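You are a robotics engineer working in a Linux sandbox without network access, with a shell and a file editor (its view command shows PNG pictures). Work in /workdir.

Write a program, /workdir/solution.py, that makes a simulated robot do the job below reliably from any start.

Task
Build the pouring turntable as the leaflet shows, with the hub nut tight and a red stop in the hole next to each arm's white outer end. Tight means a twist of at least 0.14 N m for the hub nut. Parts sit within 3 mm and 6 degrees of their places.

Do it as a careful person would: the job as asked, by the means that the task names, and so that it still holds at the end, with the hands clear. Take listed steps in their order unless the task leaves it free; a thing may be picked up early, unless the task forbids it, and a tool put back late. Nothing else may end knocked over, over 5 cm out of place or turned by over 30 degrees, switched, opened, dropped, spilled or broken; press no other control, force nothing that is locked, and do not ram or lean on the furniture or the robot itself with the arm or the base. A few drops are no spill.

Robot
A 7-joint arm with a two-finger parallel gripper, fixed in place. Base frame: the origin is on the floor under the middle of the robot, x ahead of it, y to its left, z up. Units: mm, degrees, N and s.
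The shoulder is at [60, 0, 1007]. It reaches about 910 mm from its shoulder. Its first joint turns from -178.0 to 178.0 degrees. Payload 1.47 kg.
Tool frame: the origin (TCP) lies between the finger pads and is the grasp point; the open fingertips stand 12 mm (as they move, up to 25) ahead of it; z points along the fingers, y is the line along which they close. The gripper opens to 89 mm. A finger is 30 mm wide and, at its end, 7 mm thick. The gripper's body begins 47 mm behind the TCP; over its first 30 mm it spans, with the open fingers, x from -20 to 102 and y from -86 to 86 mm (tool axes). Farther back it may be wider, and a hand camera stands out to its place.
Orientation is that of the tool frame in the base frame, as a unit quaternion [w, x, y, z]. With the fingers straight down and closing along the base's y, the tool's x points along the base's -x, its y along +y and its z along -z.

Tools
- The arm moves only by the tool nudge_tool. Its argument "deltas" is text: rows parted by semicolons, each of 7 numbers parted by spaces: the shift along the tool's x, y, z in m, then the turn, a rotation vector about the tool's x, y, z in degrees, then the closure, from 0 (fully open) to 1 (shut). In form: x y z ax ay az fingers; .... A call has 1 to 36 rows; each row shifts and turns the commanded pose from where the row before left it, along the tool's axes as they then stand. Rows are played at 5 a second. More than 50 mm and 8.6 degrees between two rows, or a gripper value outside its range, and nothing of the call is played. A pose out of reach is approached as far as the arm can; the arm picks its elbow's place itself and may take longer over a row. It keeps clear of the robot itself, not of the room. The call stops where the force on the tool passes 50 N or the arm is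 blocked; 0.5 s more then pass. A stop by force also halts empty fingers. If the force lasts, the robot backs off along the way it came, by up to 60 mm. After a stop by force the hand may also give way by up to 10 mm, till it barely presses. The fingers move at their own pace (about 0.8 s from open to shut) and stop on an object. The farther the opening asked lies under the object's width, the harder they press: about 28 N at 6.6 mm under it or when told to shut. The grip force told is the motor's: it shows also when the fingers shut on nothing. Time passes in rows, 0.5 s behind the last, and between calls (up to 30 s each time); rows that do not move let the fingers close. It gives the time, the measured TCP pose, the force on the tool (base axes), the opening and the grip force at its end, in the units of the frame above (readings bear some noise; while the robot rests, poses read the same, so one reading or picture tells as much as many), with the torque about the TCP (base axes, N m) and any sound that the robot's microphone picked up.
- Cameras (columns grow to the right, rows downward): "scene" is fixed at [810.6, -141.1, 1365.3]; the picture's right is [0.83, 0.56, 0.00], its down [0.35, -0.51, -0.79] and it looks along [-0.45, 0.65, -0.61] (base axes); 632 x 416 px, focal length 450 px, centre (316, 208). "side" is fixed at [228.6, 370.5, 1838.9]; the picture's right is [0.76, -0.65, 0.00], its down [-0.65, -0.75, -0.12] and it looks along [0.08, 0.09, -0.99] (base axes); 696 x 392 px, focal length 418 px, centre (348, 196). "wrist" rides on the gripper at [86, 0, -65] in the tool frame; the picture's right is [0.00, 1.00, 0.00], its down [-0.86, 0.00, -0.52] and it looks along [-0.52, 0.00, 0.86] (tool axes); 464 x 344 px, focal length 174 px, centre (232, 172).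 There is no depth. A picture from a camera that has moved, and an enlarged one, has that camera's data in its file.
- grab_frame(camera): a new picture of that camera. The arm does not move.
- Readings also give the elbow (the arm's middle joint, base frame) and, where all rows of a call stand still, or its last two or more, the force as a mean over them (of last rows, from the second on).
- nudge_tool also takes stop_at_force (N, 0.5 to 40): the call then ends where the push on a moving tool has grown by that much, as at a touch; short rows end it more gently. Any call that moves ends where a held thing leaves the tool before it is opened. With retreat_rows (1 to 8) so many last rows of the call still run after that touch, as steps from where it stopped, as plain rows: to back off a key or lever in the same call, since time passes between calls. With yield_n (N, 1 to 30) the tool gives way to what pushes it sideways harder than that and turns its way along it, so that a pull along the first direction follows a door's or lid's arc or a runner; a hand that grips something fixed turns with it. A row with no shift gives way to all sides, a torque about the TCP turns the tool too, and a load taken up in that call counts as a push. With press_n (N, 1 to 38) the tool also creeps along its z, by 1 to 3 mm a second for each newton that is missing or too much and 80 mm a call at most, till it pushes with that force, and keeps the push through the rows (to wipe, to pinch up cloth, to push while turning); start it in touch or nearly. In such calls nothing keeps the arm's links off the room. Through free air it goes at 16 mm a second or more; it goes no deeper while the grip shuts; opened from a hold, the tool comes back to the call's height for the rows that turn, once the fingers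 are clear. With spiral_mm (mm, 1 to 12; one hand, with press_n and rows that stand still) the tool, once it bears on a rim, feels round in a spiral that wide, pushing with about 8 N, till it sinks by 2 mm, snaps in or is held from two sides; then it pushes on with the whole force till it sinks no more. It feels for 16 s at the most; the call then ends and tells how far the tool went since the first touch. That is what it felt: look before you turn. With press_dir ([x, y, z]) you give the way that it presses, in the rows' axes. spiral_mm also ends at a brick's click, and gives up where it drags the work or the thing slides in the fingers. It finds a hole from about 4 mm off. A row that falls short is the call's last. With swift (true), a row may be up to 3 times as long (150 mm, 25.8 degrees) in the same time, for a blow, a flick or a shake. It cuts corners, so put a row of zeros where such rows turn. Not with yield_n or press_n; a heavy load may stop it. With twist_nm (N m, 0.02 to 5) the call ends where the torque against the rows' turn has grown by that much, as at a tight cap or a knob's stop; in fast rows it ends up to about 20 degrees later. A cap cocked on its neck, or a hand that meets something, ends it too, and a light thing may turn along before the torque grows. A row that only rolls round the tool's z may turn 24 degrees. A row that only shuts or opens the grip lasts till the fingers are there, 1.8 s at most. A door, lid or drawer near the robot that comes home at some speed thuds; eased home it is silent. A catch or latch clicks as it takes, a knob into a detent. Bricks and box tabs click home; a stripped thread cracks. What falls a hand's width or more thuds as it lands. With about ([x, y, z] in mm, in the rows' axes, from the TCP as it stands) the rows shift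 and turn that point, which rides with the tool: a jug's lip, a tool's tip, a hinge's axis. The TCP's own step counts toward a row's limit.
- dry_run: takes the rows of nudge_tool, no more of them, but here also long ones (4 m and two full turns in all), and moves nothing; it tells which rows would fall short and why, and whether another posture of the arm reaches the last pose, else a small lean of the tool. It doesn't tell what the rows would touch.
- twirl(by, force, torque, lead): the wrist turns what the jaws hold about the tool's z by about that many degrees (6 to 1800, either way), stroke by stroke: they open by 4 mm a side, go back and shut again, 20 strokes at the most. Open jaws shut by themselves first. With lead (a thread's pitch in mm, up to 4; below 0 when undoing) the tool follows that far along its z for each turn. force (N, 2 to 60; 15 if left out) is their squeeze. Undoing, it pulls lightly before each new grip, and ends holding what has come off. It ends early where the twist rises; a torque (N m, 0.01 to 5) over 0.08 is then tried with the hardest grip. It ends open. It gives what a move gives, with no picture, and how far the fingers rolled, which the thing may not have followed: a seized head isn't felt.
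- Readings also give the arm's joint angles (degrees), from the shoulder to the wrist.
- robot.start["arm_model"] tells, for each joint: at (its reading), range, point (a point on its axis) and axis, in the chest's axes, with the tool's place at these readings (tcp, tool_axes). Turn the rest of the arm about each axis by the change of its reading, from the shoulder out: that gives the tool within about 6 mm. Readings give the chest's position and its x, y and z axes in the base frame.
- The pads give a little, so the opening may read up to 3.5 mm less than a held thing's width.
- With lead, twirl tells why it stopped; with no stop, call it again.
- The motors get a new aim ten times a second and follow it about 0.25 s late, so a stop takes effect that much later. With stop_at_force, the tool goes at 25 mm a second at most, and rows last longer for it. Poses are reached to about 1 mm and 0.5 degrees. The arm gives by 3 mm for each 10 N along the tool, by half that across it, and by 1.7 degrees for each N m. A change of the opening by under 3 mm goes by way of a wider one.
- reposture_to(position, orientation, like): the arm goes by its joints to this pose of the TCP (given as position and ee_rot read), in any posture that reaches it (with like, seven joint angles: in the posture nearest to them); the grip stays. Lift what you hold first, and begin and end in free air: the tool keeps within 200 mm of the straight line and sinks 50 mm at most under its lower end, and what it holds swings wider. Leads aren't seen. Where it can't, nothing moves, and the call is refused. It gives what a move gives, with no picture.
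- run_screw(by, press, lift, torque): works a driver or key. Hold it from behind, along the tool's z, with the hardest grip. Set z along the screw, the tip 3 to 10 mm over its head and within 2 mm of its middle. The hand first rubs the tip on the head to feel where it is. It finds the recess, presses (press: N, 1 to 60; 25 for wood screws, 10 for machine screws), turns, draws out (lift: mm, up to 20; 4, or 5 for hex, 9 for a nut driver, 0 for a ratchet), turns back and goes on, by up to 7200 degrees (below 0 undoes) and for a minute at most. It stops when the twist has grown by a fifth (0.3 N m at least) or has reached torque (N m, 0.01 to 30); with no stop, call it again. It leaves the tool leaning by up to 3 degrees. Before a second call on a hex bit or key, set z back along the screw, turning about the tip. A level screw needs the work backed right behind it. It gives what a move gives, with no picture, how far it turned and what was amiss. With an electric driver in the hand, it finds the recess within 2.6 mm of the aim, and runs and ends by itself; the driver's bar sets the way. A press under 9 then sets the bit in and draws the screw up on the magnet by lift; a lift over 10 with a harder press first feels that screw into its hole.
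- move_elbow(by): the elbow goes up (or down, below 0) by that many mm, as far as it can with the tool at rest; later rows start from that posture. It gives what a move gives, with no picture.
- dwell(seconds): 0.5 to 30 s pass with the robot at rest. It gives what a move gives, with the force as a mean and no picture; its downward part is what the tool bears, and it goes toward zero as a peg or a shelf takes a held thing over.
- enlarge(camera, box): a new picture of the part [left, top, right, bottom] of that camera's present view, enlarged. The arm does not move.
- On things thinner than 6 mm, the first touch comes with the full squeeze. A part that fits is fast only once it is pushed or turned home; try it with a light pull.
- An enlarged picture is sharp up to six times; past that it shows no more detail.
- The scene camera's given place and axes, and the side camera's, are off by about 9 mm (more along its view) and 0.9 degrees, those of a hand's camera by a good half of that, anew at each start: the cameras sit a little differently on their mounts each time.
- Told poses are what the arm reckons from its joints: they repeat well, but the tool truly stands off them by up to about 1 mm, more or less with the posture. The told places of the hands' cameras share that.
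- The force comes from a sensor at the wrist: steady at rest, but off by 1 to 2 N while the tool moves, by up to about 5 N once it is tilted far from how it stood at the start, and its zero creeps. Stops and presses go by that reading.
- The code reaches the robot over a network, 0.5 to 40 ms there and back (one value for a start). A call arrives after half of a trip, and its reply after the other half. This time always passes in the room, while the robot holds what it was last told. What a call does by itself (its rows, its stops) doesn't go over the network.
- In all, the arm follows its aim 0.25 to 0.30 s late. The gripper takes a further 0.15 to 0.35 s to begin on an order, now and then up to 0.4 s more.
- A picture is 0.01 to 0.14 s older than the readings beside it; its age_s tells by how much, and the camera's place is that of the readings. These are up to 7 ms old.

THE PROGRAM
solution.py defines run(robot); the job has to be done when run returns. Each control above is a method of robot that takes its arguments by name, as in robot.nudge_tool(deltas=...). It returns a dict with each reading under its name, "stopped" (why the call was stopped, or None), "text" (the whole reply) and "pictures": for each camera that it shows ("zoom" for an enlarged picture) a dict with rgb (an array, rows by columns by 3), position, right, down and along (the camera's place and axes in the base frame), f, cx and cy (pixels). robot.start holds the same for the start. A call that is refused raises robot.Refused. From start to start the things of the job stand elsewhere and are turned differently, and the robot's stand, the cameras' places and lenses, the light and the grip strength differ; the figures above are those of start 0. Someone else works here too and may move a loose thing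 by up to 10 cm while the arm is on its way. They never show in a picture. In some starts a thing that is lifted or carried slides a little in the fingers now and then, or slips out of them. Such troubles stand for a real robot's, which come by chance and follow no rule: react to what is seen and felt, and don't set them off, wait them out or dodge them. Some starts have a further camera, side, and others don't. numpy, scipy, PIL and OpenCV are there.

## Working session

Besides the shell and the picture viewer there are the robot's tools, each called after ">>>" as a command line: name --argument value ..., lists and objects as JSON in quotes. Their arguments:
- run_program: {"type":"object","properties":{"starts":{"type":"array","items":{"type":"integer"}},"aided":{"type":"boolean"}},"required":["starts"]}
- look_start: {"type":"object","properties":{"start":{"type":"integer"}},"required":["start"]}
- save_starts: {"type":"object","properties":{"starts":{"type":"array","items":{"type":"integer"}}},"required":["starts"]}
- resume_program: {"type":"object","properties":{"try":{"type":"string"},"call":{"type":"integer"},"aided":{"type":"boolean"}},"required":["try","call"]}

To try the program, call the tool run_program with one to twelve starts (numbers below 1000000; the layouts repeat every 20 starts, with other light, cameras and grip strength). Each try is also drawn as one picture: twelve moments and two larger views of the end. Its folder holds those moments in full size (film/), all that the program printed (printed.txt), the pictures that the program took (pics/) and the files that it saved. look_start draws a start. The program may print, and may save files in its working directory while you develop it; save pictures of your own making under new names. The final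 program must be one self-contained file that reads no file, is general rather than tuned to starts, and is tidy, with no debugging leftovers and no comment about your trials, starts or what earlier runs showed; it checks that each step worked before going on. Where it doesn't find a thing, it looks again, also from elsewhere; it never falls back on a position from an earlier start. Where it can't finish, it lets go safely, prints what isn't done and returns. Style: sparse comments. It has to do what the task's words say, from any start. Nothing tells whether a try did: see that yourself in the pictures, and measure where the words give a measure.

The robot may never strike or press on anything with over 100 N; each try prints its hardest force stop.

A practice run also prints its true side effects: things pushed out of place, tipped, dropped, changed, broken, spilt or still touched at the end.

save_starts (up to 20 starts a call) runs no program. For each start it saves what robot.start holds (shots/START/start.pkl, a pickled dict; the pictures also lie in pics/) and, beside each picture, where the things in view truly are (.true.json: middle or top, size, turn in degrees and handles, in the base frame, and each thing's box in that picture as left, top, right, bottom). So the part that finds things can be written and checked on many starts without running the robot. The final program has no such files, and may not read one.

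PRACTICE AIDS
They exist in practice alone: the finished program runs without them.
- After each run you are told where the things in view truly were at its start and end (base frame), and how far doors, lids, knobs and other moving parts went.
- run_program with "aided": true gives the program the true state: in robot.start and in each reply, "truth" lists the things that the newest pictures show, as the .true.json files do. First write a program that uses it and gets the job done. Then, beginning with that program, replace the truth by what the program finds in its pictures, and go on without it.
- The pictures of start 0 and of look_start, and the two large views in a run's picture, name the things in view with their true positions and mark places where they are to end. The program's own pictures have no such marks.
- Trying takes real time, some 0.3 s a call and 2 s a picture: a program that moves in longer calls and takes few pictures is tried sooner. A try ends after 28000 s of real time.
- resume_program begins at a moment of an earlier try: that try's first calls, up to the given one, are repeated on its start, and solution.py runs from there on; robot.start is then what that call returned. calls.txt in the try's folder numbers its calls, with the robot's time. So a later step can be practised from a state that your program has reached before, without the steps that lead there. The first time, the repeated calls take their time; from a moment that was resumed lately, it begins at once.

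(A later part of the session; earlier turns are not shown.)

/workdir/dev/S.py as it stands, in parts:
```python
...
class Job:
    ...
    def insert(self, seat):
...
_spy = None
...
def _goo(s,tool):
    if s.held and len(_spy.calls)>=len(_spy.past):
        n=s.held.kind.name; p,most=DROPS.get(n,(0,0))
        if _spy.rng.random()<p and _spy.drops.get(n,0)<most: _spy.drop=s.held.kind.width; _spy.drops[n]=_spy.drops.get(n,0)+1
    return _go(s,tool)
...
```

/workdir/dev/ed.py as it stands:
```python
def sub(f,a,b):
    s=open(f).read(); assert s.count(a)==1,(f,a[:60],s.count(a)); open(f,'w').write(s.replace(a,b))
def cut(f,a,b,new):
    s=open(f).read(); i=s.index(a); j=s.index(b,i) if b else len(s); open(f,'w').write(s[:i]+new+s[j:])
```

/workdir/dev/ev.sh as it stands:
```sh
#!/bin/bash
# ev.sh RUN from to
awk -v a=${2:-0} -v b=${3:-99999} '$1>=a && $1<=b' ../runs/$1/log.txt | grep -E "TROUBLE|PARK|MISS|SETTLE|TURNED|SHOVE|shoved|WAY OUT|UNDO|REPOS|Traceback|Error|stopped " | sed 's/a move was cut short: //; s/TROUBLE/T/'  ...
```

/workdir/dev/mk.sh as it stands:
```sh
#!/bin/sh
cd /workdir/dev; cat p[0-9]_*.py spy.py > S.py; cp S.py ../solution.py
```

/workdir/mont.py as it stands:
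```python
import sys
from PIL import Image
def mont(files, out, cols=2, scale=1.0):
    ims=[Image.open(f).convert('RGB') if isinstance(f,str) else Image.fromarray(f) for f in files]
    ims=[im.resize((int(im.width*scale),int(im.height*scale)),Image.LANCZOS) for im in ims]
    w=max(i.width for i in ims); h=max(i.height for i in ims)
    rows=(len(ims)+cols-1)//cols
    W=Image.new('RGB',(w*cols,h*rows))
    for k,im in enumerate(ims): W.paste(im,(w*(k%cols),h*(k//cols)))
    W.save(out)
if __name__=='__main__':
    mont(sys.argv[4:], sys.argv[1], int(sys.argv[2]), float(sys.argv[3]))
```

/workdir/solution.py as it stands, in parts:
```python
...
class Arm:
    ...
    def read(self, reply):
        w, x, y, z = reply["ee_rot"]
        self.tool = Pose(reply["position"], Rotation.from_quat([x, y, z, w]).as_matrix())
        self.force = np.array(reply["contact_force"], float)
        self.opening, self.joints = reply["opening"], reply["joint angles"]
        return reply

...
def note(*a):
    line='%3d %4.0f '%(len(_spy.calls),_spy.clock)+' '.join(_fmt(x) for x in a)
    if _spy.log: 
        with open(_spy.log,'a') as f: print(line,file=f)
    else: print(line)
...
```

```bash
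cd /workdir/dev; cat > strip.py <<'EOF'
"""Builds the clean solution: p*.py without note(...) lines."""
import glob,re,sys,ast
src=''.join(open(f).read() for f in sorted(glob.glob('/workdir/dev/p[0-9]_*.py')))
out=[l for l in src.split('\n') if not re.match(r'\s*(if .*: )?note\(',l)]
txt='\n'.join(out).rstrip('\n')+'\n'
assert 'note(' not in txt and '_err' not in txt
ast.parse(txt)
open(sys.argv[1] if len(sys.argv)>1 else '/workdir/solution.py','w').write(txt)
print(len(out),'lines; longest',max(map(len,out)))
EOF
python strip.py /tmp/clean.py; python -m pyflakes /tmp/clean.py 2>&1 | head; cat off.py; cat /tmp/hook017.log; ./ev.sh 017_start22
```

```text
1683 lines; longest 126
python3.13: No module named pyflakes
import sys,types,traceback; sys.path.insert(0,'/workdir'); import S, numpy as np
from mont import mont
class End(Exception): pass
class Robot:
    Refused=RuntimeError
    def __getattr__(s,n):
        def f(**kw): raise End(n)
        return f
def play(run,n=None,log='/tmp/off.txt'):
    """Replays a try offline up to call n; gives the job and the frames at that moment."""
    if log: open(log,'w').close()
    start,past=S._load(run,n); S._spy=S.Spy(Robot(),log=log,past=past,start=start)
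    job=S.Job(S._spy); frames={}
    try: job.build()
    except Exception as e:
        if not isinstance(e,End): traceback.print_exc()
        for f,_ in traceback.walk_tb(e.__traceback__): frames[f.f_code.co_name]=types.SimpleNamespace(**f.f_locals)
    return job,frames
def view(job,n):
    calls=S._spy.calls; arm=job.arm
    rep=[r for _,_,r in calls[:n] if 'opening' in r][-1]; keep=arm.opening; arm.opening=rep['opening']
    v=S.View(job.camera,next(iter(calls[n-1][2]['pictures'].values()))); arm.opening=keep; return v
def draw(v,parts=(),z=1.5,gamma=0.7):
    import cv2
    im=cv2.resize((255*(v.rgb/255)**gamma).astype(np.uint8),None,fx=z,fy=z,interpolation=cv2.INTER_CUBIC)
    for kind,pose in parts:
        P=pose(kind.outline(pose.inv(v.pose.p))[:,:3]); ok=v.shows(P)
        for u,o in zip((v.pixels(P)+.5)*z,ok): cv2.circle(im,tuple(int(k) for k in u.clip(-9999,9999)),1 if z>1.2 else 0,(0,255,0) if o else (0,90,255),-1)
    return im
if __name__=='__main__': play(sys.argv[1],int(sys.argv[2]) if sys.argv[2:] else None,None)
 35   45   stopped nudge_tool INJECTED at row 3: left the tool
 35   45 T INJECTED at row 3: left the tool
197  274   stopped nudge_tool INJECTED at row 5: left the tool
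197  274 T INJECTED at row 5: left the tool
218  299 PARK [516.4 346.7 778.7] 0.00 0.00
263  377   stopped nudge_tool INJECTED at row 1: left the tool
263  377 T INJECTED at row 1: left the tool
282  406 T the hub nut is no longer there
294  434 PARK [460.4 361.5 778.3] 0.00 90.00
316  473 PARK [476.9 342.5 773.2] 60.00 0.00
347  520 lower [0.4 0.1 3.8] [-0.3 -0.5 -0.6] stopped in row 3: the force on
348  528   stopped nudge_tool stopped in row 3: it sank and bears again, or is held from two sides; 
351  687   stopped twirl the twist at the wrist rose to the torque asked for
394  756   stopped nudge_tool INJECTED at row 11: left the tool
394  756 T INJECTED at row 11: left the tool
411  779 PARK [443.8 334.5 776.1] 45.55 45.00
438  835   stopped nudge_tool INJECTED at row 4: left the tool
438  835 T INJECTED at row 4: left the tool
467  883   stopped nudge_tool INJECTED at row 5: left the tool
467  883 T INJECTED at row 5: left the tool
556 1037   stopped nudge_tool INJECTED at row 10: left the tool
556 1037 T INJECTED at row 10: left the tool
584 1082   stopped nudge_tool INJECTED at row 0: left the tool
584 1082 T INJECTED at row 0: left the tool
610 1125   stopped nudge_tool INJECTED at row 9: left the tool
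610 1125 T INJECTED at row 9: left the tool
627 1150 PARK [120.7 540.2 773.8] 30.09 90.00
676 1238 WAY OUT [2.5 4.3 0. ]
722 1313 TURNED [0.1 0.3 0.4] [ 0.3 -0.8 -0.4]
773 1373 T no loose stop was found
788 1398 TURNED [-0.2  0.9  0.7] [-0.2  0.3 -0.9]
837 1456 T no loose stop was found
853 1480 TURNED [0.6 0.5 0.4] [-0.2  0.1 -0.8]
906 1542 T no loose stop was found
923 1569 TURNED [0.  0.5 0.4] [ 0.6 -0.3 -0.4]
971 1625 T no loose stop was found
987 1652 TURNED [-0.8  0.4  0.1] [ 0.1 -0.3 -0.6]
1040 1711 T no loose stop was found
1056 1737 TURNED [0.  0.1 0.2] [-0.1 -0.2 -0.2]
1108 1797 T no loose stop was found
1123 1823 TURNED [ 0.1 -0.4  1.1] [-0.1 -0.1 -0.7]
1172 1879 T no loose stop was found
1188 1905 TURNED [0.8 0.5 0.1] [ 0.3  0.  -1. ]
1241 1966 T no loose stop was found
```

```bash
cd /workdir/dev; python strip.py; python -c "
import sys; sys.path.insert(0,'/workdir'); import solution; print('ok')"
```

```text
1683 lines; longest 126
ok
```

>>> run_program --starts '[41,43,45,46,52,54,58,60]'

```text
start 41: the program ran to its end; ended at 720 s after 378 calls; force stops 0; side effects: none; picture: runs/018_start41/film.png
truly, at the start (base frame, mm): ball cage middle [735.0, 276.0, 749.0], turned 9.0 degrees; steel ball middle [542.0, 209.0, 750.0], turned -173.0 degrees; steel ball middle [416.0, 359.0, 750.0], turned -77.0 degrees; steel ball middle [539.0, 364.0, 750.0], turned 123.0 degrees; steel ball middle [522.0, 140.0, 739.0], turned 102.0 degrees; steel ball middle [594.0, 385.0, 750.0], turned 74.0 degrees; steel ball middle [619.0, 419.0, 750.0], turned -24.0 degrees; turntable platter middle [334.0, 735.0, 756.0], turned -132.0 degrees; turntable arm middle [82.0, 683.0, 748.0], turned 43.0 degrees; canvas stop middle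 [228.0, 422.0, 747.0], turned -54.0 degrees; turntable arm middle [242.0, 646.0, 748.0], turned -49.0 degrees; canvas stop middle [276.0, 368.0, 747.0], turned 47.0 degrees; turntable arm middle [206.0, 565.0, 748.0], turned 45.0 degrees; canvas stop middle [353.0, 342.0, 758.0], turned 130.0 degrees; turntable arm middle [247.0, 524.0, 748.0], turned 45.0 degrees; canvas stop middle [349.0, 302.0, 747.0], turned -15.0 degrees
truly, at the end (base frame, mm): ball cage middle [460.0, 489.0, 769.0], turned 5.0 degrees; steel ball middle [421.0, 545.0, 770.0], turned -144.0 degrees; steel ball middle [431.0, 427.0, 770.0], turned -77.0 degrees; steel ball middle [488.0, 550.0, 770.0], turned 142.0 degrees; steel ball middle [527.0, 494.0, 770.0], turned 101.0 degrees; steel ball middle [392.0, 483.0, 770.0], turned 94.0 degrees; steel ball middle [498.0, 432.0, 770.0], turned -15.0 degrees; turntable platter middle [460.0, 488.0, 795.0], turned 180.0 degrees; turntable arm middle [459.0, 406.0, 795.0], turned -91.0 degrees; canvas stop middle [458.0, 365.0, 807.0], turned -58.0 degrees; turntable arm middle [377.0, 488.0, 795.0], turned -180.0 degrees; canvas stop middle [460.0, 611.0, 807.0], turned 139.0 degrees; turntable arm middle [542.0, 487.0, 795.0], turned -1.0 degrees; canvas stop middle [582.0, 486.0, 807.0], turned 56.0 degrees; turntable arm middle [460.0, 571.0, 795.0], turned 90.0 degrees; canvas stop middle [337.0, 488.0, 807.0], turned 9.0 degrees

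start 43: the program ran to its end; ended at 783 s after 402 calls; force stops 0; side effects: none; picture: runs/018_start43/film.png
truly, at the start (base frame, mm): ball cage middle [636.0, 412.0, 749.0], turned 167.0 degrees; steel ball middle [563.0, 551.0, 750.0], turned 50.0 degrees; steel ball middle [648.0, 214.0, 750.0], turned -129.0 degrees; steel ball middle [568.0, 262.0, 750.0], turned -156.0 degrees; steel ball middle [283.0, 485.0, 750.0], turned 111.0 degrees; steel ball middle [595.0, 187.0, 750.0], turned -107.0 degrees; steel ball middle [560.0, 133.0, 750.0], turned -22.0 degrees; turntable platter middle [269.0, 743.0, 756.0], turned -45.0 degrees; turntable arm middle [59.0, 692.0, 748.0], turned -2.0 degrees; canvas stop middle [298.0, 580.0, 758.0], turned 140.0 degrees; turntable arm middle [129.0, 641.0, 748.0], turned 45.0 degrees; canvas stop middle [242.0, 451.0, 758.0], turned 80.0 degrees; turntable arm middle [170.0, 600.0, 748.0], turned 45.0 degrees; canvas stop middle [316.0, 408.0, 760.0], turned -45.0 degrees; turntable arm middle [211.0, 559.0, 748.0], turned 45.0 degrees; canvas stop middle [370.0, 406.0, 758.0], turned 160.0 degrees
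truly, at the end (base frame, mm): ball cage middle [425.0, 523.0, 769.0], turned -175.0 degrees; steel ball middle [465.0, 468.0, 770.0], turned 73.0 degrees; steel ball middle [385.0, 578.0, 770.0], turned -89.0 degrees; steel ball middle [396.0, 461.0, 770.0], turned -125.0 degrees; steel ball middle [492.0, 530.0, 770.0], turned 125.0 degrees; steel ball middle [356.0, 517.0, 770.0], turned -66.0 degrees; steel ball middle [453.0, 584.0, 770.0], turned 18.0 degrees; turntable platter middle [424.0, 524.0, 795.0], turned -90.0 degrees; turntable arm middle [341.0, 524.0, 795.0], turned -180.0 degrees; canvas stop middle [424.0, 647.0, 807.0], turned 128.0 degrees; turntable arm middle [424.0, 441.0, 795.0], turned -91.0 degrees; canvas stop middle [423.0, 401.0, 807.0], turned 86.0 degrees; turntable arm middle [507.0, 523.0, 795.0], turned -1.0 degrees; canvas stop middle [301.0, 523.0, 807.0], turned -38.0 degrees; turntable arm middle [424.0, 607.0, 795.0], turned 90.0 degrees; canvas stop middle [547.0, 522.0, 807.0], turned -149.0 degrees

start 45: the program ran to its end; ended at 726 s after 374 calls; force stops 0; side effects: none; picture: runs/018_start45/film.png
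truly, at the start (base frame, mm): ball cage middle [644.0, 373.0, 749.0], turned 34.0 degrees; steel ball middle [568.0, 268.0, 750.0], turned 85.0 degrees; steel ball middle [298.0, 383.0, 750.0], turned -131.0 degrees; steel ball middle [532.0, 554.0, 750.0], turned -45.0 degrees; steel ball middle [380.0, 269.0, 739.0], turned 84.0 degrees; steel ball middle [237.0, 547.0, 750.0], turned -132.0 degrees; steel ball middle [563.0, 391.0, 750.0], turned -124.0 degrees; turntable platter middle [213.0, 819.0, 756.0], turned -36.0 degrees; turntable arm middle [-21.0, 740.0, 748.0], turned 33.0 degrees; canvas stop middle [213.0, 617.0, 758.0], turned -43.0 degrees; turntable arm middle [59.0, 712.0, 748.0], turned 45.0 degrees; canvas stop middle [170.0, 511.0, 758.0], turned 163.0 degrees; turntable arm middle [82.0, 652.0, 748.0], turned -154.0 degrees; canvas stop middle [254.0, 509.0, 758.0], turned -114.0 degrees; turntable arm middle [141.0, 630.0, 748.0], turned 45.0 degrees; canvas stop middle [243.0, 412.0, 747.0], turned -17.0 degrees
truly, at the end (base frame, mm): ball cage middle [354.0, 595.0, 769.0], turned 85.0 degrees; steel ball middle [415.0, 623.0, 770.0], turned 126.0 degrees; steel ball middle [292.0, 566.0, 770.0], turned -121.0 degrees; steel ball middle [348.0, 526.0, 770.0], turned -65.0 degrees; steel ball middle [298.0, 634.0, 770.0], turned 104.0 degrees; steel ball middle [359.0, 663.0, 770.0], turned -100.0 degrees; steel ball middle [409.0, 556.0, 770.0], turned -98.0 degrees; turntable platter middle [353.0, 594.0, 795.0], turned 0.0 degrees; turntable arm middle [354.0, 511.0, 795.0], turned -90.0 degrees; canvas stop middle [230.0, 593.0, 807.0], turned -84.0 degrees; turntable arm middle [353.0, 678.0, 795.0], turned 90.0 degrees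; canvas stop middle [476.0, 595.0, 807.0], turned -154.0 degrees; turntable arm middle [270.0, 594.0, 795.0], turned -180.0 degrees; canvas stop middle [353.0, 718.0, 807.0], turned -160.0 degrees; turntable arm middle [436.0, 595.0, 795.0], turned 0.0 degrees; canvas stop middle [354.0, 472.0, 807.0], turned -3.0 degrees

start 46: the program ran to its end; ended at 561 s after 390 calls; force stops 0; side effects: none; picture: runs/018_start46/film.png
truly, at the start (base frame, mm): ball cage middle [713.0, 427.0, 749.0], turned -69.0 degrees; steel ball middle [691.0, 273.0, 750.0], turned -101.0 degrees; steel ball middle [428.0, 426.0, 750.0], turned 149.0 degrees; steel ball middle [681.0, 162.0, 750.0], turned -111.0 degrees; steel ball middle [400.0, 320.0, 739.0], turned -4.0 degrees; steel ball middle [738.0, 243.0, 750.0], turned -89.0 degrees; steel ball middle [502.0, 289.0, 750.0], turned -136.0 degrees; turntable platter middle [328.0, 765.0, 756.0], turned -46.0 degrees; turntable arm middle [159.0, 682.0, 748.0], turned 45.0 degrees; canvas stop middle [267.0, 461.0, 747.0], turned -12.0 degrees; turntable arm middle [200.0, 641.0, 748.0], turned 45.0 degrees; canvas stop middle [365.0, 419.0, 758.0], turned -114.0 degrees; turntable arm middle [241.0, 600.0, 748.0], turned 45.0 degrees; canvas stop middle [343.0, 375.0, 747.0], turned -33.0 degrees; turntable arm middle [282.0, 559.0, 748.0], turned 45.0 degrees; canvas stop middle [426.0, 369.0, 760.0], turned -45.0 degrees
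truly, at the end (base frame, mm): ball cage middle [495.0, 524.0, 769.0], turned -55.0 degrees; steel ball middle [524.0, 585.0, 770.0], turned -80.0 degrees; steel ball middle [457.0, 580.0, 770.0], turned 159.0 degrees; steel ball middle [563.0, 529.0, 770.0], turned -81.0 degrees; steel ball middle [534.0, 467.0, 770.0], turned -5.0 degrees; steel ball middle [428.0, 518.0, 770.0], turned -49.0 degrees; steel ball middle [466.0, 462.0, 770.0], turned -126.0 degrees; turntable platter middle [495.0, 524.0, 795.0], turned 0.0 degrees; turntable arm middle [159.0, 682.0, 748.0], turned 45.0 degrees; canvas stop middle [267.0, 461.0, 747.0], turned -12.0 degrees; turntable arm middle [200.0, 641.0, 748.0], turned 45.0 degrees; canvas stop middle [365.0, 419.0, 758.0], turned -114.0 degrees; turntable arm middle [241.0, 600.0, 748.0], turned 45.0 degrees; canvas stop middle [343.0, 375.0, 747.0], turned -33.0 degrees; turntable arm middle [282.0, 559.0, 748.0], turned 45.0 degrees; canvas stop middle [426.0, 369.0, 760.0], turned -45.0 degrees
Not done: there is no progress. Still to be fitted: hub nut, arm, arm, arm, arm, stop, stop, stop, stop.

start 52: the program ran to its end; ended at 747 s after 395 calls; force stops 0; side effects: none; picture: runs/018_start52/film.png
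truly, at the start (base frame, mm): ball cage middle [655.0, 368.0, 749.0], turned 21.0 degrees; steel ball middle [457.0, 249.0, 750.0], turned -157.0 degrees; steel ball middle [524.0, 168.0, 750.0], turned 154.0 degrees; steel ball middle [506.0, 321.0, 750.0], turned 122.0 degrees; steel ball middle [246.0, 342.0, 739.0], turned -30.0 degrees; steel ball middle [388.0, 381.0, 750.0], turned -141.0 degrees; steel ball middle [582.0, 223.0, 750.0], turned -10.0 degrees; turntable platter middle [198.0, 743.0, 756.0], turned -45.0 degrees; turntable arm middle [-32.0, 684.0, 748.0], turned 166.0 degrees; canvas stop middle [137.0, 437.0, 747.0], turned 78.0 degrees; turntable arm middle [59.0, 641.0, 748.0], turned 45.0 degrees; canvas stop middle [187.0, 387.0, 747.0], turned -120.0 degrees; turntable arm middle [100.0, 600.0, 748.0], turned 45.0 degrees; canvas stop middle [257.0, 380.0, 754.0], turned -131.0 degrees; turntable arm middle [135.0, 520.0, 748.0], turned 44.0 degrees; canvas stop middle [314.0, 364.0, 758.0], turned 54.0 degrees
truly, at the end (base frame, mm): ball cage middle [354.0, 523.0, 769.0], turned 85.0 degrees; steel ball middle [347.0, 456.0, 770.0], turned -140.0 degrees; steel ball middle [409.0, 484.0, 770.0], turned -169.0 degrees; steel ball middle [292.0, 495.0, 770.0], turned 152.0 degrees; steel ball middle [298.0, 563.0, 770.0], turned -21.0 degrees; steel ball middle [416.0, 551.0, 770.0], turned -132.0 degrees; steel ball middle [361.0, 591.0, 770.0], turned 29.0 degrees; turntable platter middle [354.0, 524.0, 795.0], turned -91.0 degrees; turntable arm middle [353.0, 441.0, 795.0], turned -91.0 degrees; canvas stop middle [477.0, 522.0, 807.0], turned 72.0 degrees; turntable arm middle [354.0, 606.0, 795.0], turned 90.0 degrees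; canvas stop middle [354.0, 647.0, 807.0], turned -10.0 degrees; turntable arm middle [436.0, 523.0, 795.0], turned 0.0 degrees; canvas stop middle [353.0, 401.0, 807.0], turned 51.0 degrees; turntable arm middle [271.0, 524.0, 795.0], turned 179.0 degrees; canvas stop middle [231.0, 525.0, 807.0], turned 108.0 degrees

start 54: the program ran to its end; ended at 762 s after 391 calls; force stops 0; side effects: none; picture: runs/018_start54/film.png
truly, at the start (base frame, mm): ball cage middle [748.0, 378.0, 749.0], turned 130.0 degrees; steel ball middle [341.0, 640.0, 750.0], turned 155.0 degrees; steel ball middle [633.0, 474.0, 750.0], turned 67.0 degrees; steel ball middle [626.0, 165.0, 750.0], turned 121.0 degrees; steel ball middle [529.0, 222.0, 750.0], turned 118.0 degrees; steel ball middle [671.0, 287.0, 750.0], turned 43.0 degrees; steel ball middle [653.0, 228.0, 750.0], turned 72.0 degrees; turntable platter middle [304.0, 778.0, 756.0], turned -45.0 degrees; turntable arm middle [67.0, 726.0, 748.0], turned -37.0 degrees; canvas stop middle [314.0, 535.0, 758.0], turned 109.0 degrees; turntable arm middle [165.0, 677.0, 748.0], turned 45.0 degrees; canvas stop middle [312.0, 482.0, 760.0], turned -45.0 degrees; turntable arm middle [206.0, 636.0, 748.0], turned 45.0 degrees; canvas stop middle [298.0, 417.0, 747.0], turned 174.0 degrees; turntable arm middle [247.0, 595.0, 748.0], turned 45.0 degrees; canvas stop middle [386.0, 447.0, 758.0], turned -91.0 degrees
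truly, at the end (base frame, mm): ball cage middle [459.0, 559.0, 769.0], turned 175.0 degrees; steel ball middle [527.0, 553.0, 770.0], turned 145.0 degrees; steel ball middle [420.0, 503.0, 770.0], turned 89.0 degrees; steel ball middle [488.0, 498.0, 770.0], turned 151.0 degrees; steel ball middle [390.0, 564.0, 770.0], turned 143.0 degrees; steel ball middle [498.0, 615.0, 770.0], turned 75.0 degrees; steel ball middle [430.0, 621.0, 770.0], turned 105.0 degrees; turntable platter middle [459.0, 559.0, 795.0], turned 0.0 degrees; turntable arm middle [459.0, 476.0, 795.0], turned -91.0 degrees; canvas stop middle [583.0, 559.0, 807.0], turned 137.0 degrees; turntable arm middle [377.0, 559.0, 795.0], turned -180.0 degrees; canvas stop middle [458.0, 437.0, 807.0], turned -54.0 degrees; turntable arm middle [459.0, 642.0, 795.0], turned 90.0 degrees; canvas stop middle [337.0, 559.0, 807.0], turned -166.0 degrees; turntable arm middle [542.0, 559.0, 795.0], turned 0.0 degrees; canvas stop middle [459.0, 683.0, 807.0], turned -33.0 degrees

start 58: the program ran to its end; ended at 899 s after 416 calls; force stops 0; side effects: none; picture: runs/018_start58/film.png
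truly, at the start (base frame, mm): ball cage middle [584.0, 327.0, 749.0], turned -87.0 degrees; steel ball middle [363.0, 186.0, 750.0], turned -36.0 degrees; steel ball middle [363.0, 250.0, 750.0], turned -12.0 degrees; steel ball middle [411.0, 199.0, 750.0], turned 41.0 degrees; steel ball middle [310.0, 326.0, 750.0], turned 93.0 degrees; steel ball middle [399.0, 101.0, 739.0], turned 110.0 degrees; steel ball middle [568.0, 113.0, 750.0], turned 28.0 degrees; turntable platter middle [266.0, 665.0, 756.0], turned 44.0 degrees; turntable arm middle [30.0, 722.0, 748.0], turned 79.0 degrees; canvas stop middle [186.0, 439.0, 758.0], turned -156.0 degrees; turntable arm middle [59.0, 571.0, 748.0], turned 45.0 degrees; canvas stop middle [194.0, 332.0, 747.0], turned -107.0 degrees; turntable arm middle [100.0, 530.0, 748.0], turned 45.0 degrees; canvas stop middle [286.0, 366.0, 749.0], turned 136.0 degrees; turntable arm middle [141.0, 489.0, 748.0], turned 45.0 degrees; canvas stop middle [284.0, 298.0, 760.0], turned -45.0 degrees
truly, at the end (base frame, mm): ball cage middle [354.0, 453.0, 769.0], turned -64.0 degrees; steel ball middle [285.0, 458.0, 770.0], turned 19.0 degrees; steel ball middle [315.0, 396.0, 770.0], turned 94.0 degrees; steel ball middle [325.0, 514.0, 770.0], turned 161.0 degrees; steel ball middle [421.0, 448.0, 770.0], turned 69.0 degrees; turntable platter middle [353.0, 453.0, 795.0], turned 0.0 degrees; turntable arm middle [354.0, 370.0, 795.0], turned -90.0 degrees; canvas stop middle [353.0, 330.0, 807.0], turned -151.0 degrees; turntable arm middle [270.0, 452.0, 795.0], turned -180.0 degrees; canvas stop middle [352.0, 576.0, 807.0], turned -75.0 degrees; turntable arm middle [352.0, 536.0, 795.0], turned 90.0 degrees;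 canvas stop middle [230.0, 452.0, 807.0], turned 107.0 degrees; turntable arm middle [436.0, 454.0, 795.0], turned 1.0 degrees; canvas stop middle [476.0, 454.0, 807.0], turned -57.0 degrees; hub nut middle [353.0, 452.0, 820.0], turned -59.0 degrees; turntable base middle [353.0, 452.0, 781.0], turned -45.0 degrees

start 60: the program ran to its end; ended at 846 s after 421 calls; force stops 0; side effects: none; picture: runs/018_start60/film.png
truly, at the start (base frame, mm): ball cage middle [662.0, 341.0, 749.0], turned 61.0 degrees; steel ball middle [580.0, 197.0, 750.0], turned -174.0 degrees; steel ball middle [493.0, 412.0, 750.0], turned 31.0 degrees; steel ball middle [499.0, 282.0, 750.0], turned 57.0 degrees; steel ball middle [411.0, 280.0, 750.0], turned 170.0 degrees; steel ball middle [554.0, 513.0, 750.0], turned -17.0 degrees; steel ball middle [365.0, 342.0, 750.0], turned 60.0 degrees; turntable platter middle [233.0, 778.0, 756.0], turned -45.0 degrees; turntable arm middle [-34.0, 724.0, 748.0], turned 145.0 degrees; canvas stop middle [179.0, 465.0, 747.0], turned -103.0 degrees; turntable arm middle [94.0, 677.0, 748.0], turned 45.0 degrees; canvas stop middle [262.0, 511.0, 758.0], turned 12.0 degrees; turntable arm middle [113.0, 602.0, 748.0], turned -127.0 degrees; canvas stop middle [281.0, 443.0, 760.0], turned -45.0 degrees; turntable arm middle [176.0, 595.0, 748.0], turned 45.0 degrees; canvas stop middle [357.0, 434.0, 749.0], turned 135.0 degrees
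truly, at the end (base frame, mm): ball cage middle [389.0, 559.0, 769.0], turned 99.0 degrees; steel ball middle [453.0, 535.0, 770.0], turned 110.0 degrees; steel ball middle [326.0, 582.0, 770.0], turned -93.0 degrees; steel ball middle [337.0, 515.0, 770.0], turned -13.0 degrees; steel ball middle [401.0, 491.0, 770.0], turned -40.0 degrees; steel ball middle [441.0, 602.0, 770.0], turned 71.0 degrees; steel ball middle [378.0, 626.0, 770.0], turned 120.0 degrees; turntable platter middle [389.0, 559.0, 795.0], turned 30.0 degrees; turntable arm middle [430.0, 487.0, 795.0], turned -59.0 degrees; canvas stop middle [328.0, 665.0, 807.0], turned 17.0 degrees; turntable arm middle [461.0, 600.0, 795.0], turned 30.0 degrees; canvas stop middle [496.0, 620.0, 807.0], turned 84.0 degrees; turntable arm middle [317.0, 518.0, 795.0], turned -151.0 degrees; canvas stop middle [282.0, 499.0, 807.0], turned -34.0 degrees; turntable arm middle [348.0, 631.0, 795.0], turned 120.0 degrees; canvas stop middle [452.0, 453.0, 807.0], turned -52.0 degrees
```

View /workdir/runs/018_start46/film.png

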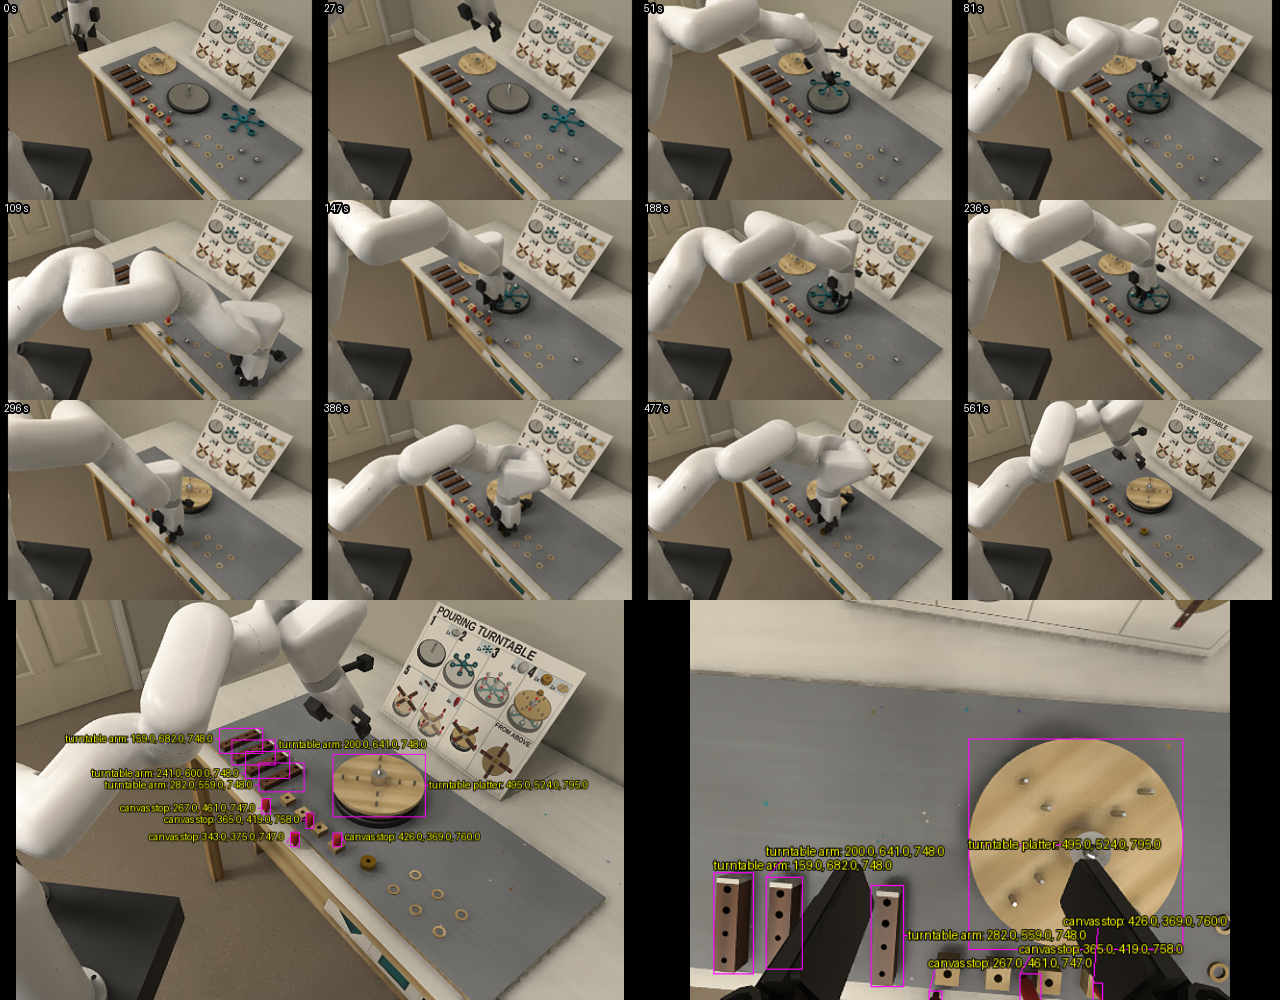

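```bash
cd /workdir; cat /tmp/hook017.log; ls runs/018_start46; sed -n '195,262p' runs/018_start46/calls.txt | cut -c1-150; ls runs/018_start46/pics | tail -5
```

```text
Traceback (most recent call last):
  File "/workdir/dev/off.py", line 14, in play
    try: job.build()
         ~~~~~~~~~^^
  File "/workdir/dev/S.py", line 1686, in build
    raise trouble or Trouble("there is no progress")
S.Trouble: there is no progress
017_start22 134
Traceback (most recent call last):
  File "/workdir/dev/off.py", line 14, in play
    try: job.build()
         ~~~~~~~~~^^
  File "/workdir/dev/S.py", line 1686, in build
    raise trouble or Trouble("there is no progress")
S.Trouble: there is no progress
017_start24 90
Traceback (most recent call last):
  File "/workdir/dev/off.py", line 14, in play
    try: job.build()
         ~~~~~~~~~^^
  File "/workdir/dev/S.py", line 1686, in build
    raise trouble or Trouble("there is no progress")
S.Trouble: there is no progress
017_start30 123
Traceback (most recent call last):
  File "/workdir/dev/off.py", line 14, in play
    try: job.build()
         ~~~~~~~~~^^
  File "/workdir/dev/S.py", line 1686, in build
    raise trouble or Trouble("there is no progress")
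S.Trouble: there is no progress
017_start36 84
Traceback (most recent call last):
  File "/workdir/dev/off.py", line 14, in play
    try: job.build()
         ~~~~~~~~~^^
  File "/workdir/dev/S.py", line 1686, in build
    raise trouble or Trouble("there is no progress")
  File "/workdir/dev/S.py", line 1689, in build
    self.recover()
    ~~~~~~~~~~~~^^
  File "/workdir/dev/S.py", line 1634, in recover
    self.clear_way()
    ~~~~~~~~~~~~~~^^
  File "/workdir/dev/S.py", line 1658, in clear_way
    self.move_aside(self.look_at(part))
    ~~~~~~~~~~~~~~~^^^^^^^^^^^^^^^^^^^^
  File "/workdir/dev/S.py", line 1646, in move_aside
    return self.park()
           ~~~~~~~~~^^
  File "/workdir/dev/S.py", line 1432, in park
    self.go(tool + 25 * Z)
    ~~~~~~~^^^^^^^^^^^^^^^
  File "/workdir/dev/S.py", line 1777, in _goo
    return _go(s,tool)
  File "/workdir/dev/S.py", line 1246, in go
    raise Trouble("a move was cut short: %s" % stopped)
S.Trouble: a move was cut short: INJECTED at row 4: left the tool
017_start39 65
017_start21 47
calls.txt
film
film.png
pics
printed.txt
solution.py
195 295.1 s enlarge
196 296.1 s nudge_tool
197 298.5 s nudge_tool
198 299.9 s nudge_tool
199 301.2 s nudge_tool
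200 303.3 s nudge_tool
201 306.1 s nudge_tool
202 306.1 s enlarge
203 306.1 s enlarge
204 306.1 s enlarge
205 306.1 s enlarge
206 306.2 s enlarge
207 306.2 s enlarge
208 310.9 s nudge_tool
209 311.0 s enlarge
210 312.5 s nudge_tool
211 312.5 s enlarge
212 322.8 s nudge_tool
213 322.8 s enlarge
214 323.8 s nudge_tool
215 326.1 s nudge_tool
216 327.7 s nudge_tool
217 329.1 s nudge_tool
218 336.9 s nudge_tool
219 338.9 s nudge_tool
220 340.2 s nudge_tool
221 342.7 s nudge_tool
222 344.3 s nudge_tool
223 346.2 s nudge_tool
224 347.6 s move_elbow
225 351.3 s nudge_tool
226 351.4 s enlarge
227 352.4 s move_elbow
228 353.9 s nudge_tool
229 353.9 s enlarge
230 357.1 s move_elbow
231 358.7 s nudge_tool
232 358.7 s enlarge
233 359.5 s move_elbow
234 361.1 s nudge_tool
235 361.1 s enlarge
236 364.7 s move_elbow
237 366.7 s nudge_tool
238 366.7 s enlarge
239 367.7 s nudge_tool
240 370.1 s nudge_tool
241 371.6 s nudge_tool
242 373.0 s nudge_tool
243 374.0 s move_elbow
244 375.5 s nudge_tool
245 376.5 s move_elbow
246 377.3 s nudge_tool
247 378.1 s move_elbow
248 379.1 s nudge_tool
249 380.0 s move_elbow
250 382.4 s nudge_tool
251 383.7 s nudge_tool
252 386.0 s nudge_tool
253 387.4 s nudge_tool
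254 389.4 s nudge_tool
255 390.5 s move_elbow
256 392.7 s nudge_tool
257 392.7 s enlarge
258 393.8 s move_elbow
259 395.3 s nudge_tool
260 395.3 s enlarge
261 398.2 s move_elbow
262 400.4 s nudge_tool
421_zoom.png
424_zoom.json
424_zoom.png
427_zoom.json
427_zoom.png
```

```bash
cd /workdir; ls runs/018_start46/pics | grep png | awk -F_ '$1>=225 && $1<=310' | tr '\n' ' '; python - <<'EOF'
import cv2,glob,numpy as np
fs=[f for f in sorted(glob.glob('runs/018_start46/pics/*.png')) if 225<=int(f.split('/')[-1][:3])<=330][:20]
ims=[]
for f in fs:
    im=cv2.resize(cv2.imread(f),(348,258)); cv2.putText(im,f.split('/')[-1][:3],(3,14),0,.5,(0,255,255),1); ims.append(im)
ims+=[0*ims[0]]*(-len(ims)%4)
cv2.imwrite('/tmp/m.png',np.vstack([np.hstack(ims[i:i+4]) for i in range(0,len(ims),4)]))
EOF
```

```text
225_zoom.png 227_zoom.png 235_zoom.png 236_zoom.png 237_zoom.png 238_zoom.png 239_zoom.png 240_zoom.png 242_zoom.png 245_zoom.png 247_zoom.png 262_zoom.png 265_zoom.png 268_zoom.png 271_zoom.png 275_zoom.png 295_zoom.png 298_zoom.png 301_zoom.png 
```

View /tmp/m.png

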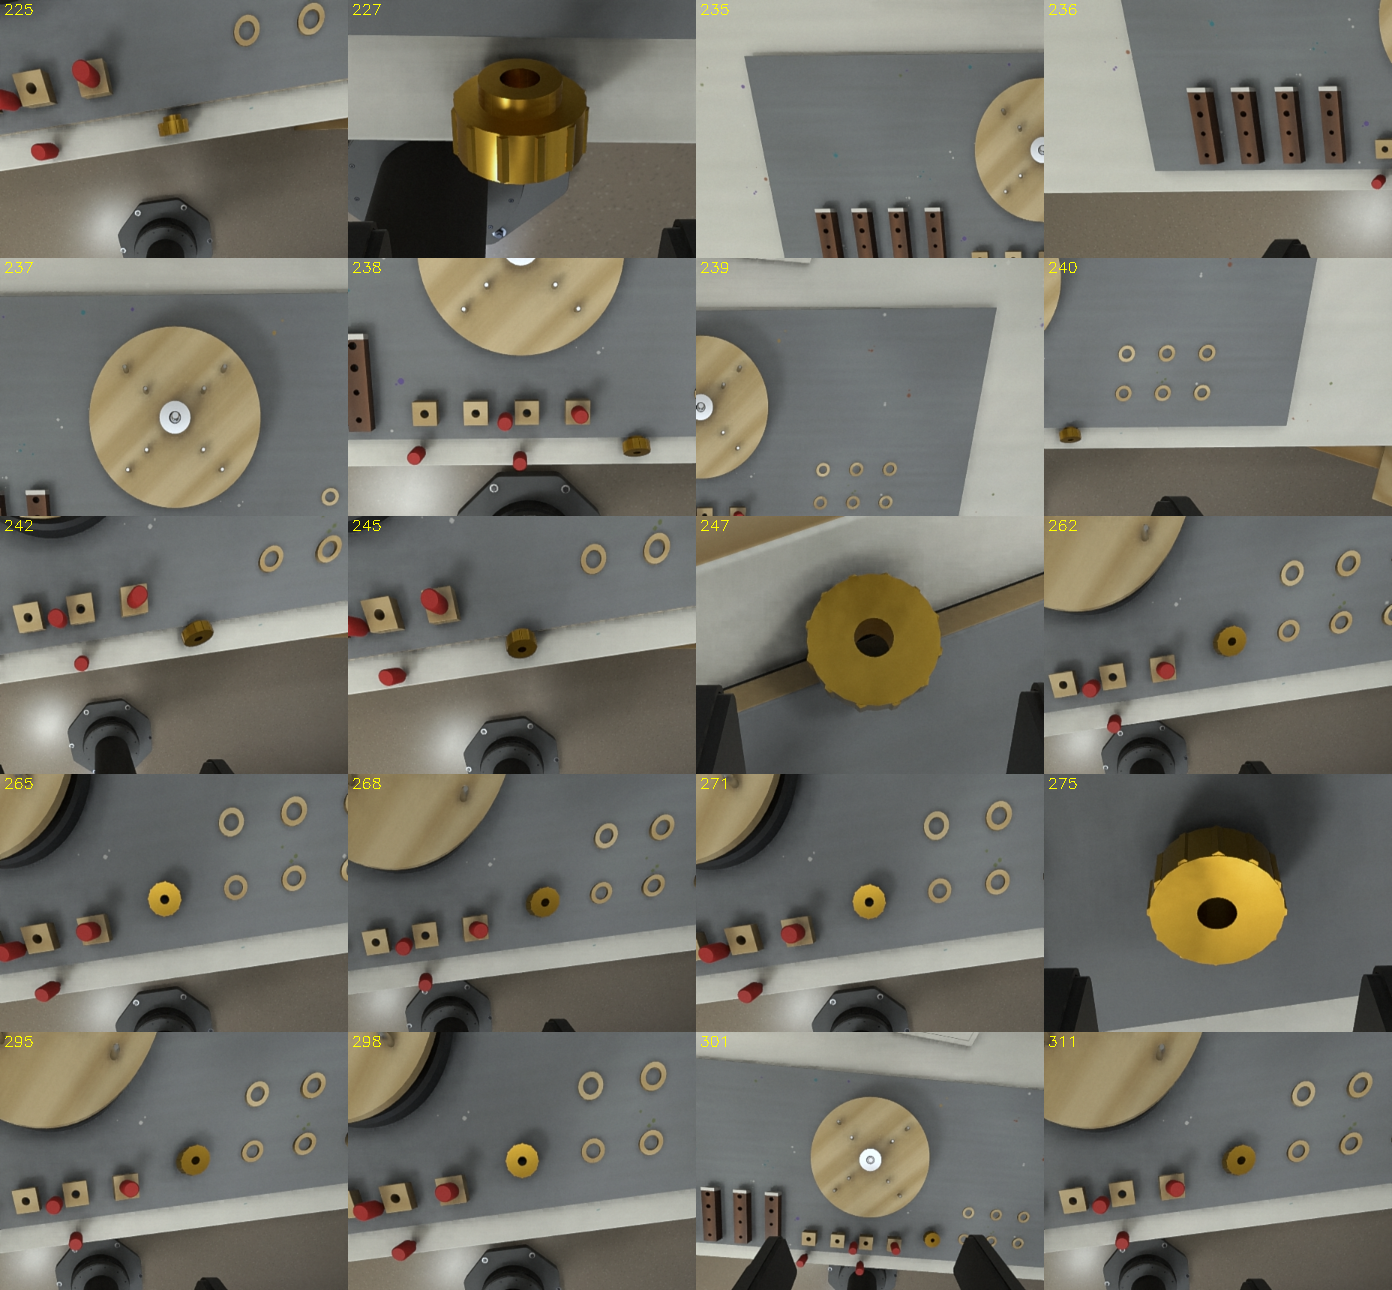

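```bash
cd /workdir/dev; python - <<'EOF'
from PIL import Image; import numpy as np
print(int(np.array(Image.open('../runs/018_start46/pics/000_wrist.png').convert('RGB')).sum()))
from ed import sub
s=int(np.array(Image.open('../runs/018_start46/pics/000_wrist.png').convert('RGB')).sum())
t=open('spy.py').read()
import re
t=re.sub(r"DROPS=\{.*\}\n","DROPS={'ball':(.35,4)}\nNODROP=[%d]\n"%s,t,1)
t=t.replace("if s.held and len(_spy.calls)>=len(_spy.past):","if s.held and len(_spy.calls)>=len(_spy.past) and int(_spy.start['pictures']['wrist']['rgb'].sum()) not in NODROP:")
open('spy.py','w').write(t)
EOF
./mk.sh; cp S.py S019.py; cat /tmp/hook017.log | grep ^017
```

```text
54148861
017_start22 134
017_start24 90
017_start30 123
017_start36 84
017_start39 65
017_start21 47<stdin>:7: DeprecationWarning: 'count' is passed as positional argument
```

>>> run_program --starts '[46,21,22,24]' --aided true

```text
start 46: the program ran to its end; ended at 29 s after 27 calls; force stops 0; side effects: none; picture: runs/019_start46/film.png
truly, at the start (base frame, mm): ball cage middle [713.0, 427.0, 749.0], turned -69.0 degrees; steel ball middle [691.0, 273.0, 750.0], turned -101.0 degrees; steel ball middle [428.0, 426.0, 750.0], turned 149.0 degrees; steel ball middle [681.0, 162.0, 750.0], turned -111.0 degrees; steel ball middle [400.0, 320.0, 739.0], turned -4.0 degrees; steel ball middle [738.0, 243.0, 750.0], turned -89.0 degrees; steel ball middle [502.0, 289.0, 750.0], turned -136.0 degrees; turntable platter middle [328.0, 765.0, 756.0], turned -46.0 degrees; turntable arm middle [159.0, 682.0, 748.0], turned 45.0 degrees; canvas stop middle [267.0, 461.0, 747.0], turned -12.0 degrees; turntable arm middle [200.0, 641.0, 748.0], turned 45.0 degrees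; canvas stop middle [365.0, 419.0, 758.0], turned -114.0 degrees; turntable arm middle [241.0, 600.0, 748.0], turned 45.0 degrees; canvas stop middle [343.0, 375.0, 747.0], turned -33.0 degrees; turntable arm middle [282.0, 559.0, 748.0], turned 45.0 degrees; canvas stop middle [426.0, 369.0, 760.0], turned -45.0 degrees
truly, at the end (base frame, mm): ball cage middle [713.0, 427.0, 749.0], turned -69.0 degrees; steel ball middle [691.0, 273.0, 750.0], turned -101.0 degrees; steel ball middle [428.0, 426.0, 750.0], turned 149.0 degrees; steel ball middle [681.0, 162.0, 750.0], turned -111.0 degrees; steel ball middle [400.0, 320.0, 739.0], turned -4.0 degrees; steel ball middle [738.0, 243.0, 750.0], turned -89.0 degrees; steel ball middle [502.0, 289.0, 750.0], turned -136.0 degrees; turntable platter middle [328.0, 765.0, 756.0], turned -46.0 degrees; turntable arm middle [159.0, 682.0, 748.0], turned 45.0 degrees; canvas stop middle [267.0, 461.0, 747.0], turned -12.0 degrees; turntable arm middle [200.0, 641.0, 748.0], turned 45.0 degrees; canvas stop middle [365.0, 419.0, 758.0], turned -114.0 degrees; turntable arm middle [241.0, 600.0, 748.0], turned 45.0 degrees; canvas stop middle [343.0, 375.0, 747.0], turned -33.0 degrees; turntable arm middle [282.0, 559.0, 748.0], turned 45.0 degrees; canvas stop middle [426.0, 369.0, 760.0], turned -45.0 degrees
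Not done: a move was cut short: out of reach. Still to be fitted: everything.

start 21: the program ran to its end; ended at 859 s after 475 calls; force stops 0; side effects: none; picture: runs/019_start21/film.png
truly, at the start (base frame, mm): ball cage middle [735.0, 276.0, 749.0], turned 9.0 degrees; steel ball middle [542.0, 209.0, 750.0], turned -173.0 degrees; steel ball middle [416.0, 359.0, 750.0], turned -77.0 degrees; steel ball middle [539.0, 364.0, 750.0], turned 123.0 degrees; steel ball middle [522.0, 140.0, 739.0], turned 102.0 degrees; steel ball middle [594.0, 385.0, 750.0], turned 74.0 degrees; steel ball middle [619.0, 419.0, 750.0], turned -24.0 degrees; turntable platter middle [334.0, 735.0, 756.0], turned -132.0 degrees; turntable arm middle [82.0, 683.0, 748.0], turned 43.0 degrees; canvas stop middle [228.0, 422.0, 747.0], turned -54.0 degrees; turntable arm middle [242.0, 646.0, 748.0], turned -49.0 degrees; canvas stop middle [276.0, 368.0, 747.0], turned 47.0 degrees; turntable arm middle [206.0, 565.0, 748.0], turned 45.0 degrees; canvas stop middle [353.0, 342.0, 758.0], turned 130.0 degrees; turntable arm middle [247.0, 524.0, 748.0], turned 45.0 degrees; canvas stop middle [349.0, 302.0, 747.0], turned -15.0 degrees
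truly, at the end (base frame, mm): ball cage middle [460.0, 488.0, 769.0], turned 5.0 degrees; steel ball middle [499.0, 431.0, 770.0], turned -153.0 degrees; steel ball middle [431.0, 426.0, 770.0], turned -78.0 degrees; steel ball middle [392.0, 482.0, 770.0], turned 143.0 degrees; steel ball middle [420.0, 544.0, 770.0], turned 111.0 degrees; steel ball middle [489.0, 550.0, 770.0], turned 94.0 degrees; steel ball middle [528.0, 494.0, 770.0], turned -14.0 degrees; turntable platter middle [459.0, 488.0, 795.0], turned 180.0 degrees; turntable arm middle [542.0, 487.0, 795.0], turned -1.0 degrees; canvas stop middle [336.0, 487.0, 807.0], turned -35.0 degrees; turntable arm middle [376.0, 488.0, 795.0], turned -180.0 degrees; canvas stop middle [459.0, 611.0, 807.0], turned 129.0 degrees; turntable arm middle [459.0, 404.0, 795.0], turned -91.0 degrees; canvas stop middle [583.0, 486.0, 807.0], turned 53.0 degrees; turntable arm middle [460.0, 571.0, 795.0], turned 90.0 degrees; canvas stop middle [459.0, 364.0, 807.0], turned -21.0 degrees

start 22: the program ran to its end; ended at 712 s after 381 calls; force stops 0; side effects: none; picture: runs/019_start22/film.png
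truly, at the start (base frame, mm): ball cage middle [508.0, 313.0, 749.0], turned -46.0 degrees; steel ball middle [413.0, 108.0, 739.0], turned -41.0 degrees; steel ball middle [432.0, 397.0, 750.0], turned 81.0 degrees; steel ball middle [251.0, 374.0, 750.0], turned -136.0 degrees; steel ball middle [414.0, 227.0, 750.0], turned 153.0 degrees; steel ball middle [277.0, 246.0, 739.0], turned -149.0 degrees; steel ball middle [459.0, 197.0, 750.0], turned 17.0 degrees; turntable platter middle [139.0, 743.0, 756.0], turned -49.0 degrees; turntable arm middle [-86.0, 639.0, 748.0], turned 114.0 degrees; canvas stop middle [163.0, 511.0, 758.0], turned -9.0 degrees; turntable arm middle [16.0, 590.0, 748.0], turned -148.0 degrees; canvas stop middle [141.0, 378.0, 747.0], turned -131.0 degrees; turntable arm middle [64.0, 565.0, 748.0], turned 45.0 degrees; canvas stop middle [184.0, 366.0, 758.0], turned 79.0 degrees; turntable arm middle [105.0, 524.0, 748.0], turned 45.0 degrees; canvas stop middle [193.0, 326.0, 747.0], turned 131.0 degrees
truly, at the end (base frame, mm): ball cage middle [318.0, 489.0, 769.0], turned -25.0 degrees; steel ball middle [313.0, 557.0, 770.0], turned -23.0 degrees; steel ball middle [374.0, 527.0, 770.0], turned 91.0 degrees; steel ball middle [323.0, 421.0, 770.0], turned -127.0 degrees; steel ball middle [380.0, 460.0, 770.0], turned 172.0 degrees; steel ball middle [256.0, 518.0, 770.0], turned -130.0 degrees; steel ball middle [262.0, 450.0, 770.0], turned 56.0 degrees; turntable platter middle [318.0, 488.0, 795.0], turned 0.0 degrees; turntable arm middle [318.0, 572.0, 795.0], turned 90.0 degrees; canvas stop middle [194.0, 489.0, 807.0], turned -71.0 degrees; turntable arm middle [318.0, 406.0, 795.0], turned -90.0 degrees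; canvas stop middle [318.0, 611.0, 807.0], turned -81.0 degrees; turntable arm middle [235.0, 489.0, 795.0], turned 180.0 degrees; canvas stop middle [441.0, 488.0, 807.0], turned 138.0 degrees; turntable arm middle [401.0, 488.0, 795.0], turned 0.0 degrees; canvas stop middle [318.0, 365.0, 807.0], turned 174.0 degrees

start 24: the program ran to its end; ended at 779 s after 420 calls; force stops 0; side effects: none; picture: runs/019_start24/film.png
truly, at the start (base frame, mm): ball cage middle [575.0, 350.0, 749.0], turned -144.0 degrees; steel ball middle [627.0, 154.0, 750.0], turned -120.0 degrees; steel ball middle [518.0, 545.0, 750.0], turned 35.0 degrees; steel ball middle [433.0, 143.0, 739.0], turned -112.0 degrees; steel ball middle [491.0, 129.0, 750.0], turned -137.0 degrees; steel ball middle [356.0, 295.0, 750.0], turned -160.0 degrees; steel ball middle [469.0, 156.0, 750.0], turned 141.0 degrees; turntable platter middle [189.0, 766.0, 756.0], turned 142.0 degrees; turntable arm middle [36.0, 682.0, 748.0], turned 137.0 degrees; canvas stop middle [203.0, 417.0, 758.0], turned -24.0 degrees; turntable arm middle [94.0, 606.0, 748.0], turned 45.0 degrees; canvas stop middle [240.0, 379.0, 758.0], turned 37.0 degrees; turntable arm middle [135.0, 565.0, 748.0], turned 45.0 degrees; canvas stop middle [259.0, 329.0, 747.0], turned -161.0 degrees; turntable arm middle [176.0, 524.0, 748.0], turned 45.0 degrees; canvas stop middle [314.0, 361.0, 758.0], turned 3.0 degrees
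truly, at the end (base frame, mm): ball cage middle [389.0, 488.0, 769.0], turned -115.0 degrees; steel ball middle [429.0, 431.0, 770.0], turned -97.0 degrees; steel ball middle [456.0, 494.0, 770.0], turned -96.0 degrees; steel ball middle [418.0, 549.0, 770.0], turned -88.0 degrees; steel ball middle [350.0, 544.0, 770.0], turned -46.0 degrees; steel ball middle [322.0, 482.0, 770.0], turned -141.0 degrees; steel ball middle [361.0, 426.0, 770.0], turned 171.0 degrees; turntable platter middle [389.0, 487.0, 795.0], turned 180.0 degrees; turntable arm middle [472.0, 486.0, 795.0], turned -1.0 degrees; canvas stop middle [512.0, 486.0, 807.0], turned -27.0 degrees; turntable arm middle [388.0, 404.0, 795.0], turned -91.0 degrees; canvas stop middle [266.0, 488.0, 807.0], turned 57.0 degrees; turntable arm middle [306.0, 488.0, 795.0], turned 180.0 degrees; canvas stop middle [387.0, 364.0, 807.0], turned -141.0 degrees; turntable arm middle [389.0, 570.0, 795.0], turned 90.0 degrees; canvas stop middle [390.0, 610.0, 807.0], turned -70.0 degrees
```

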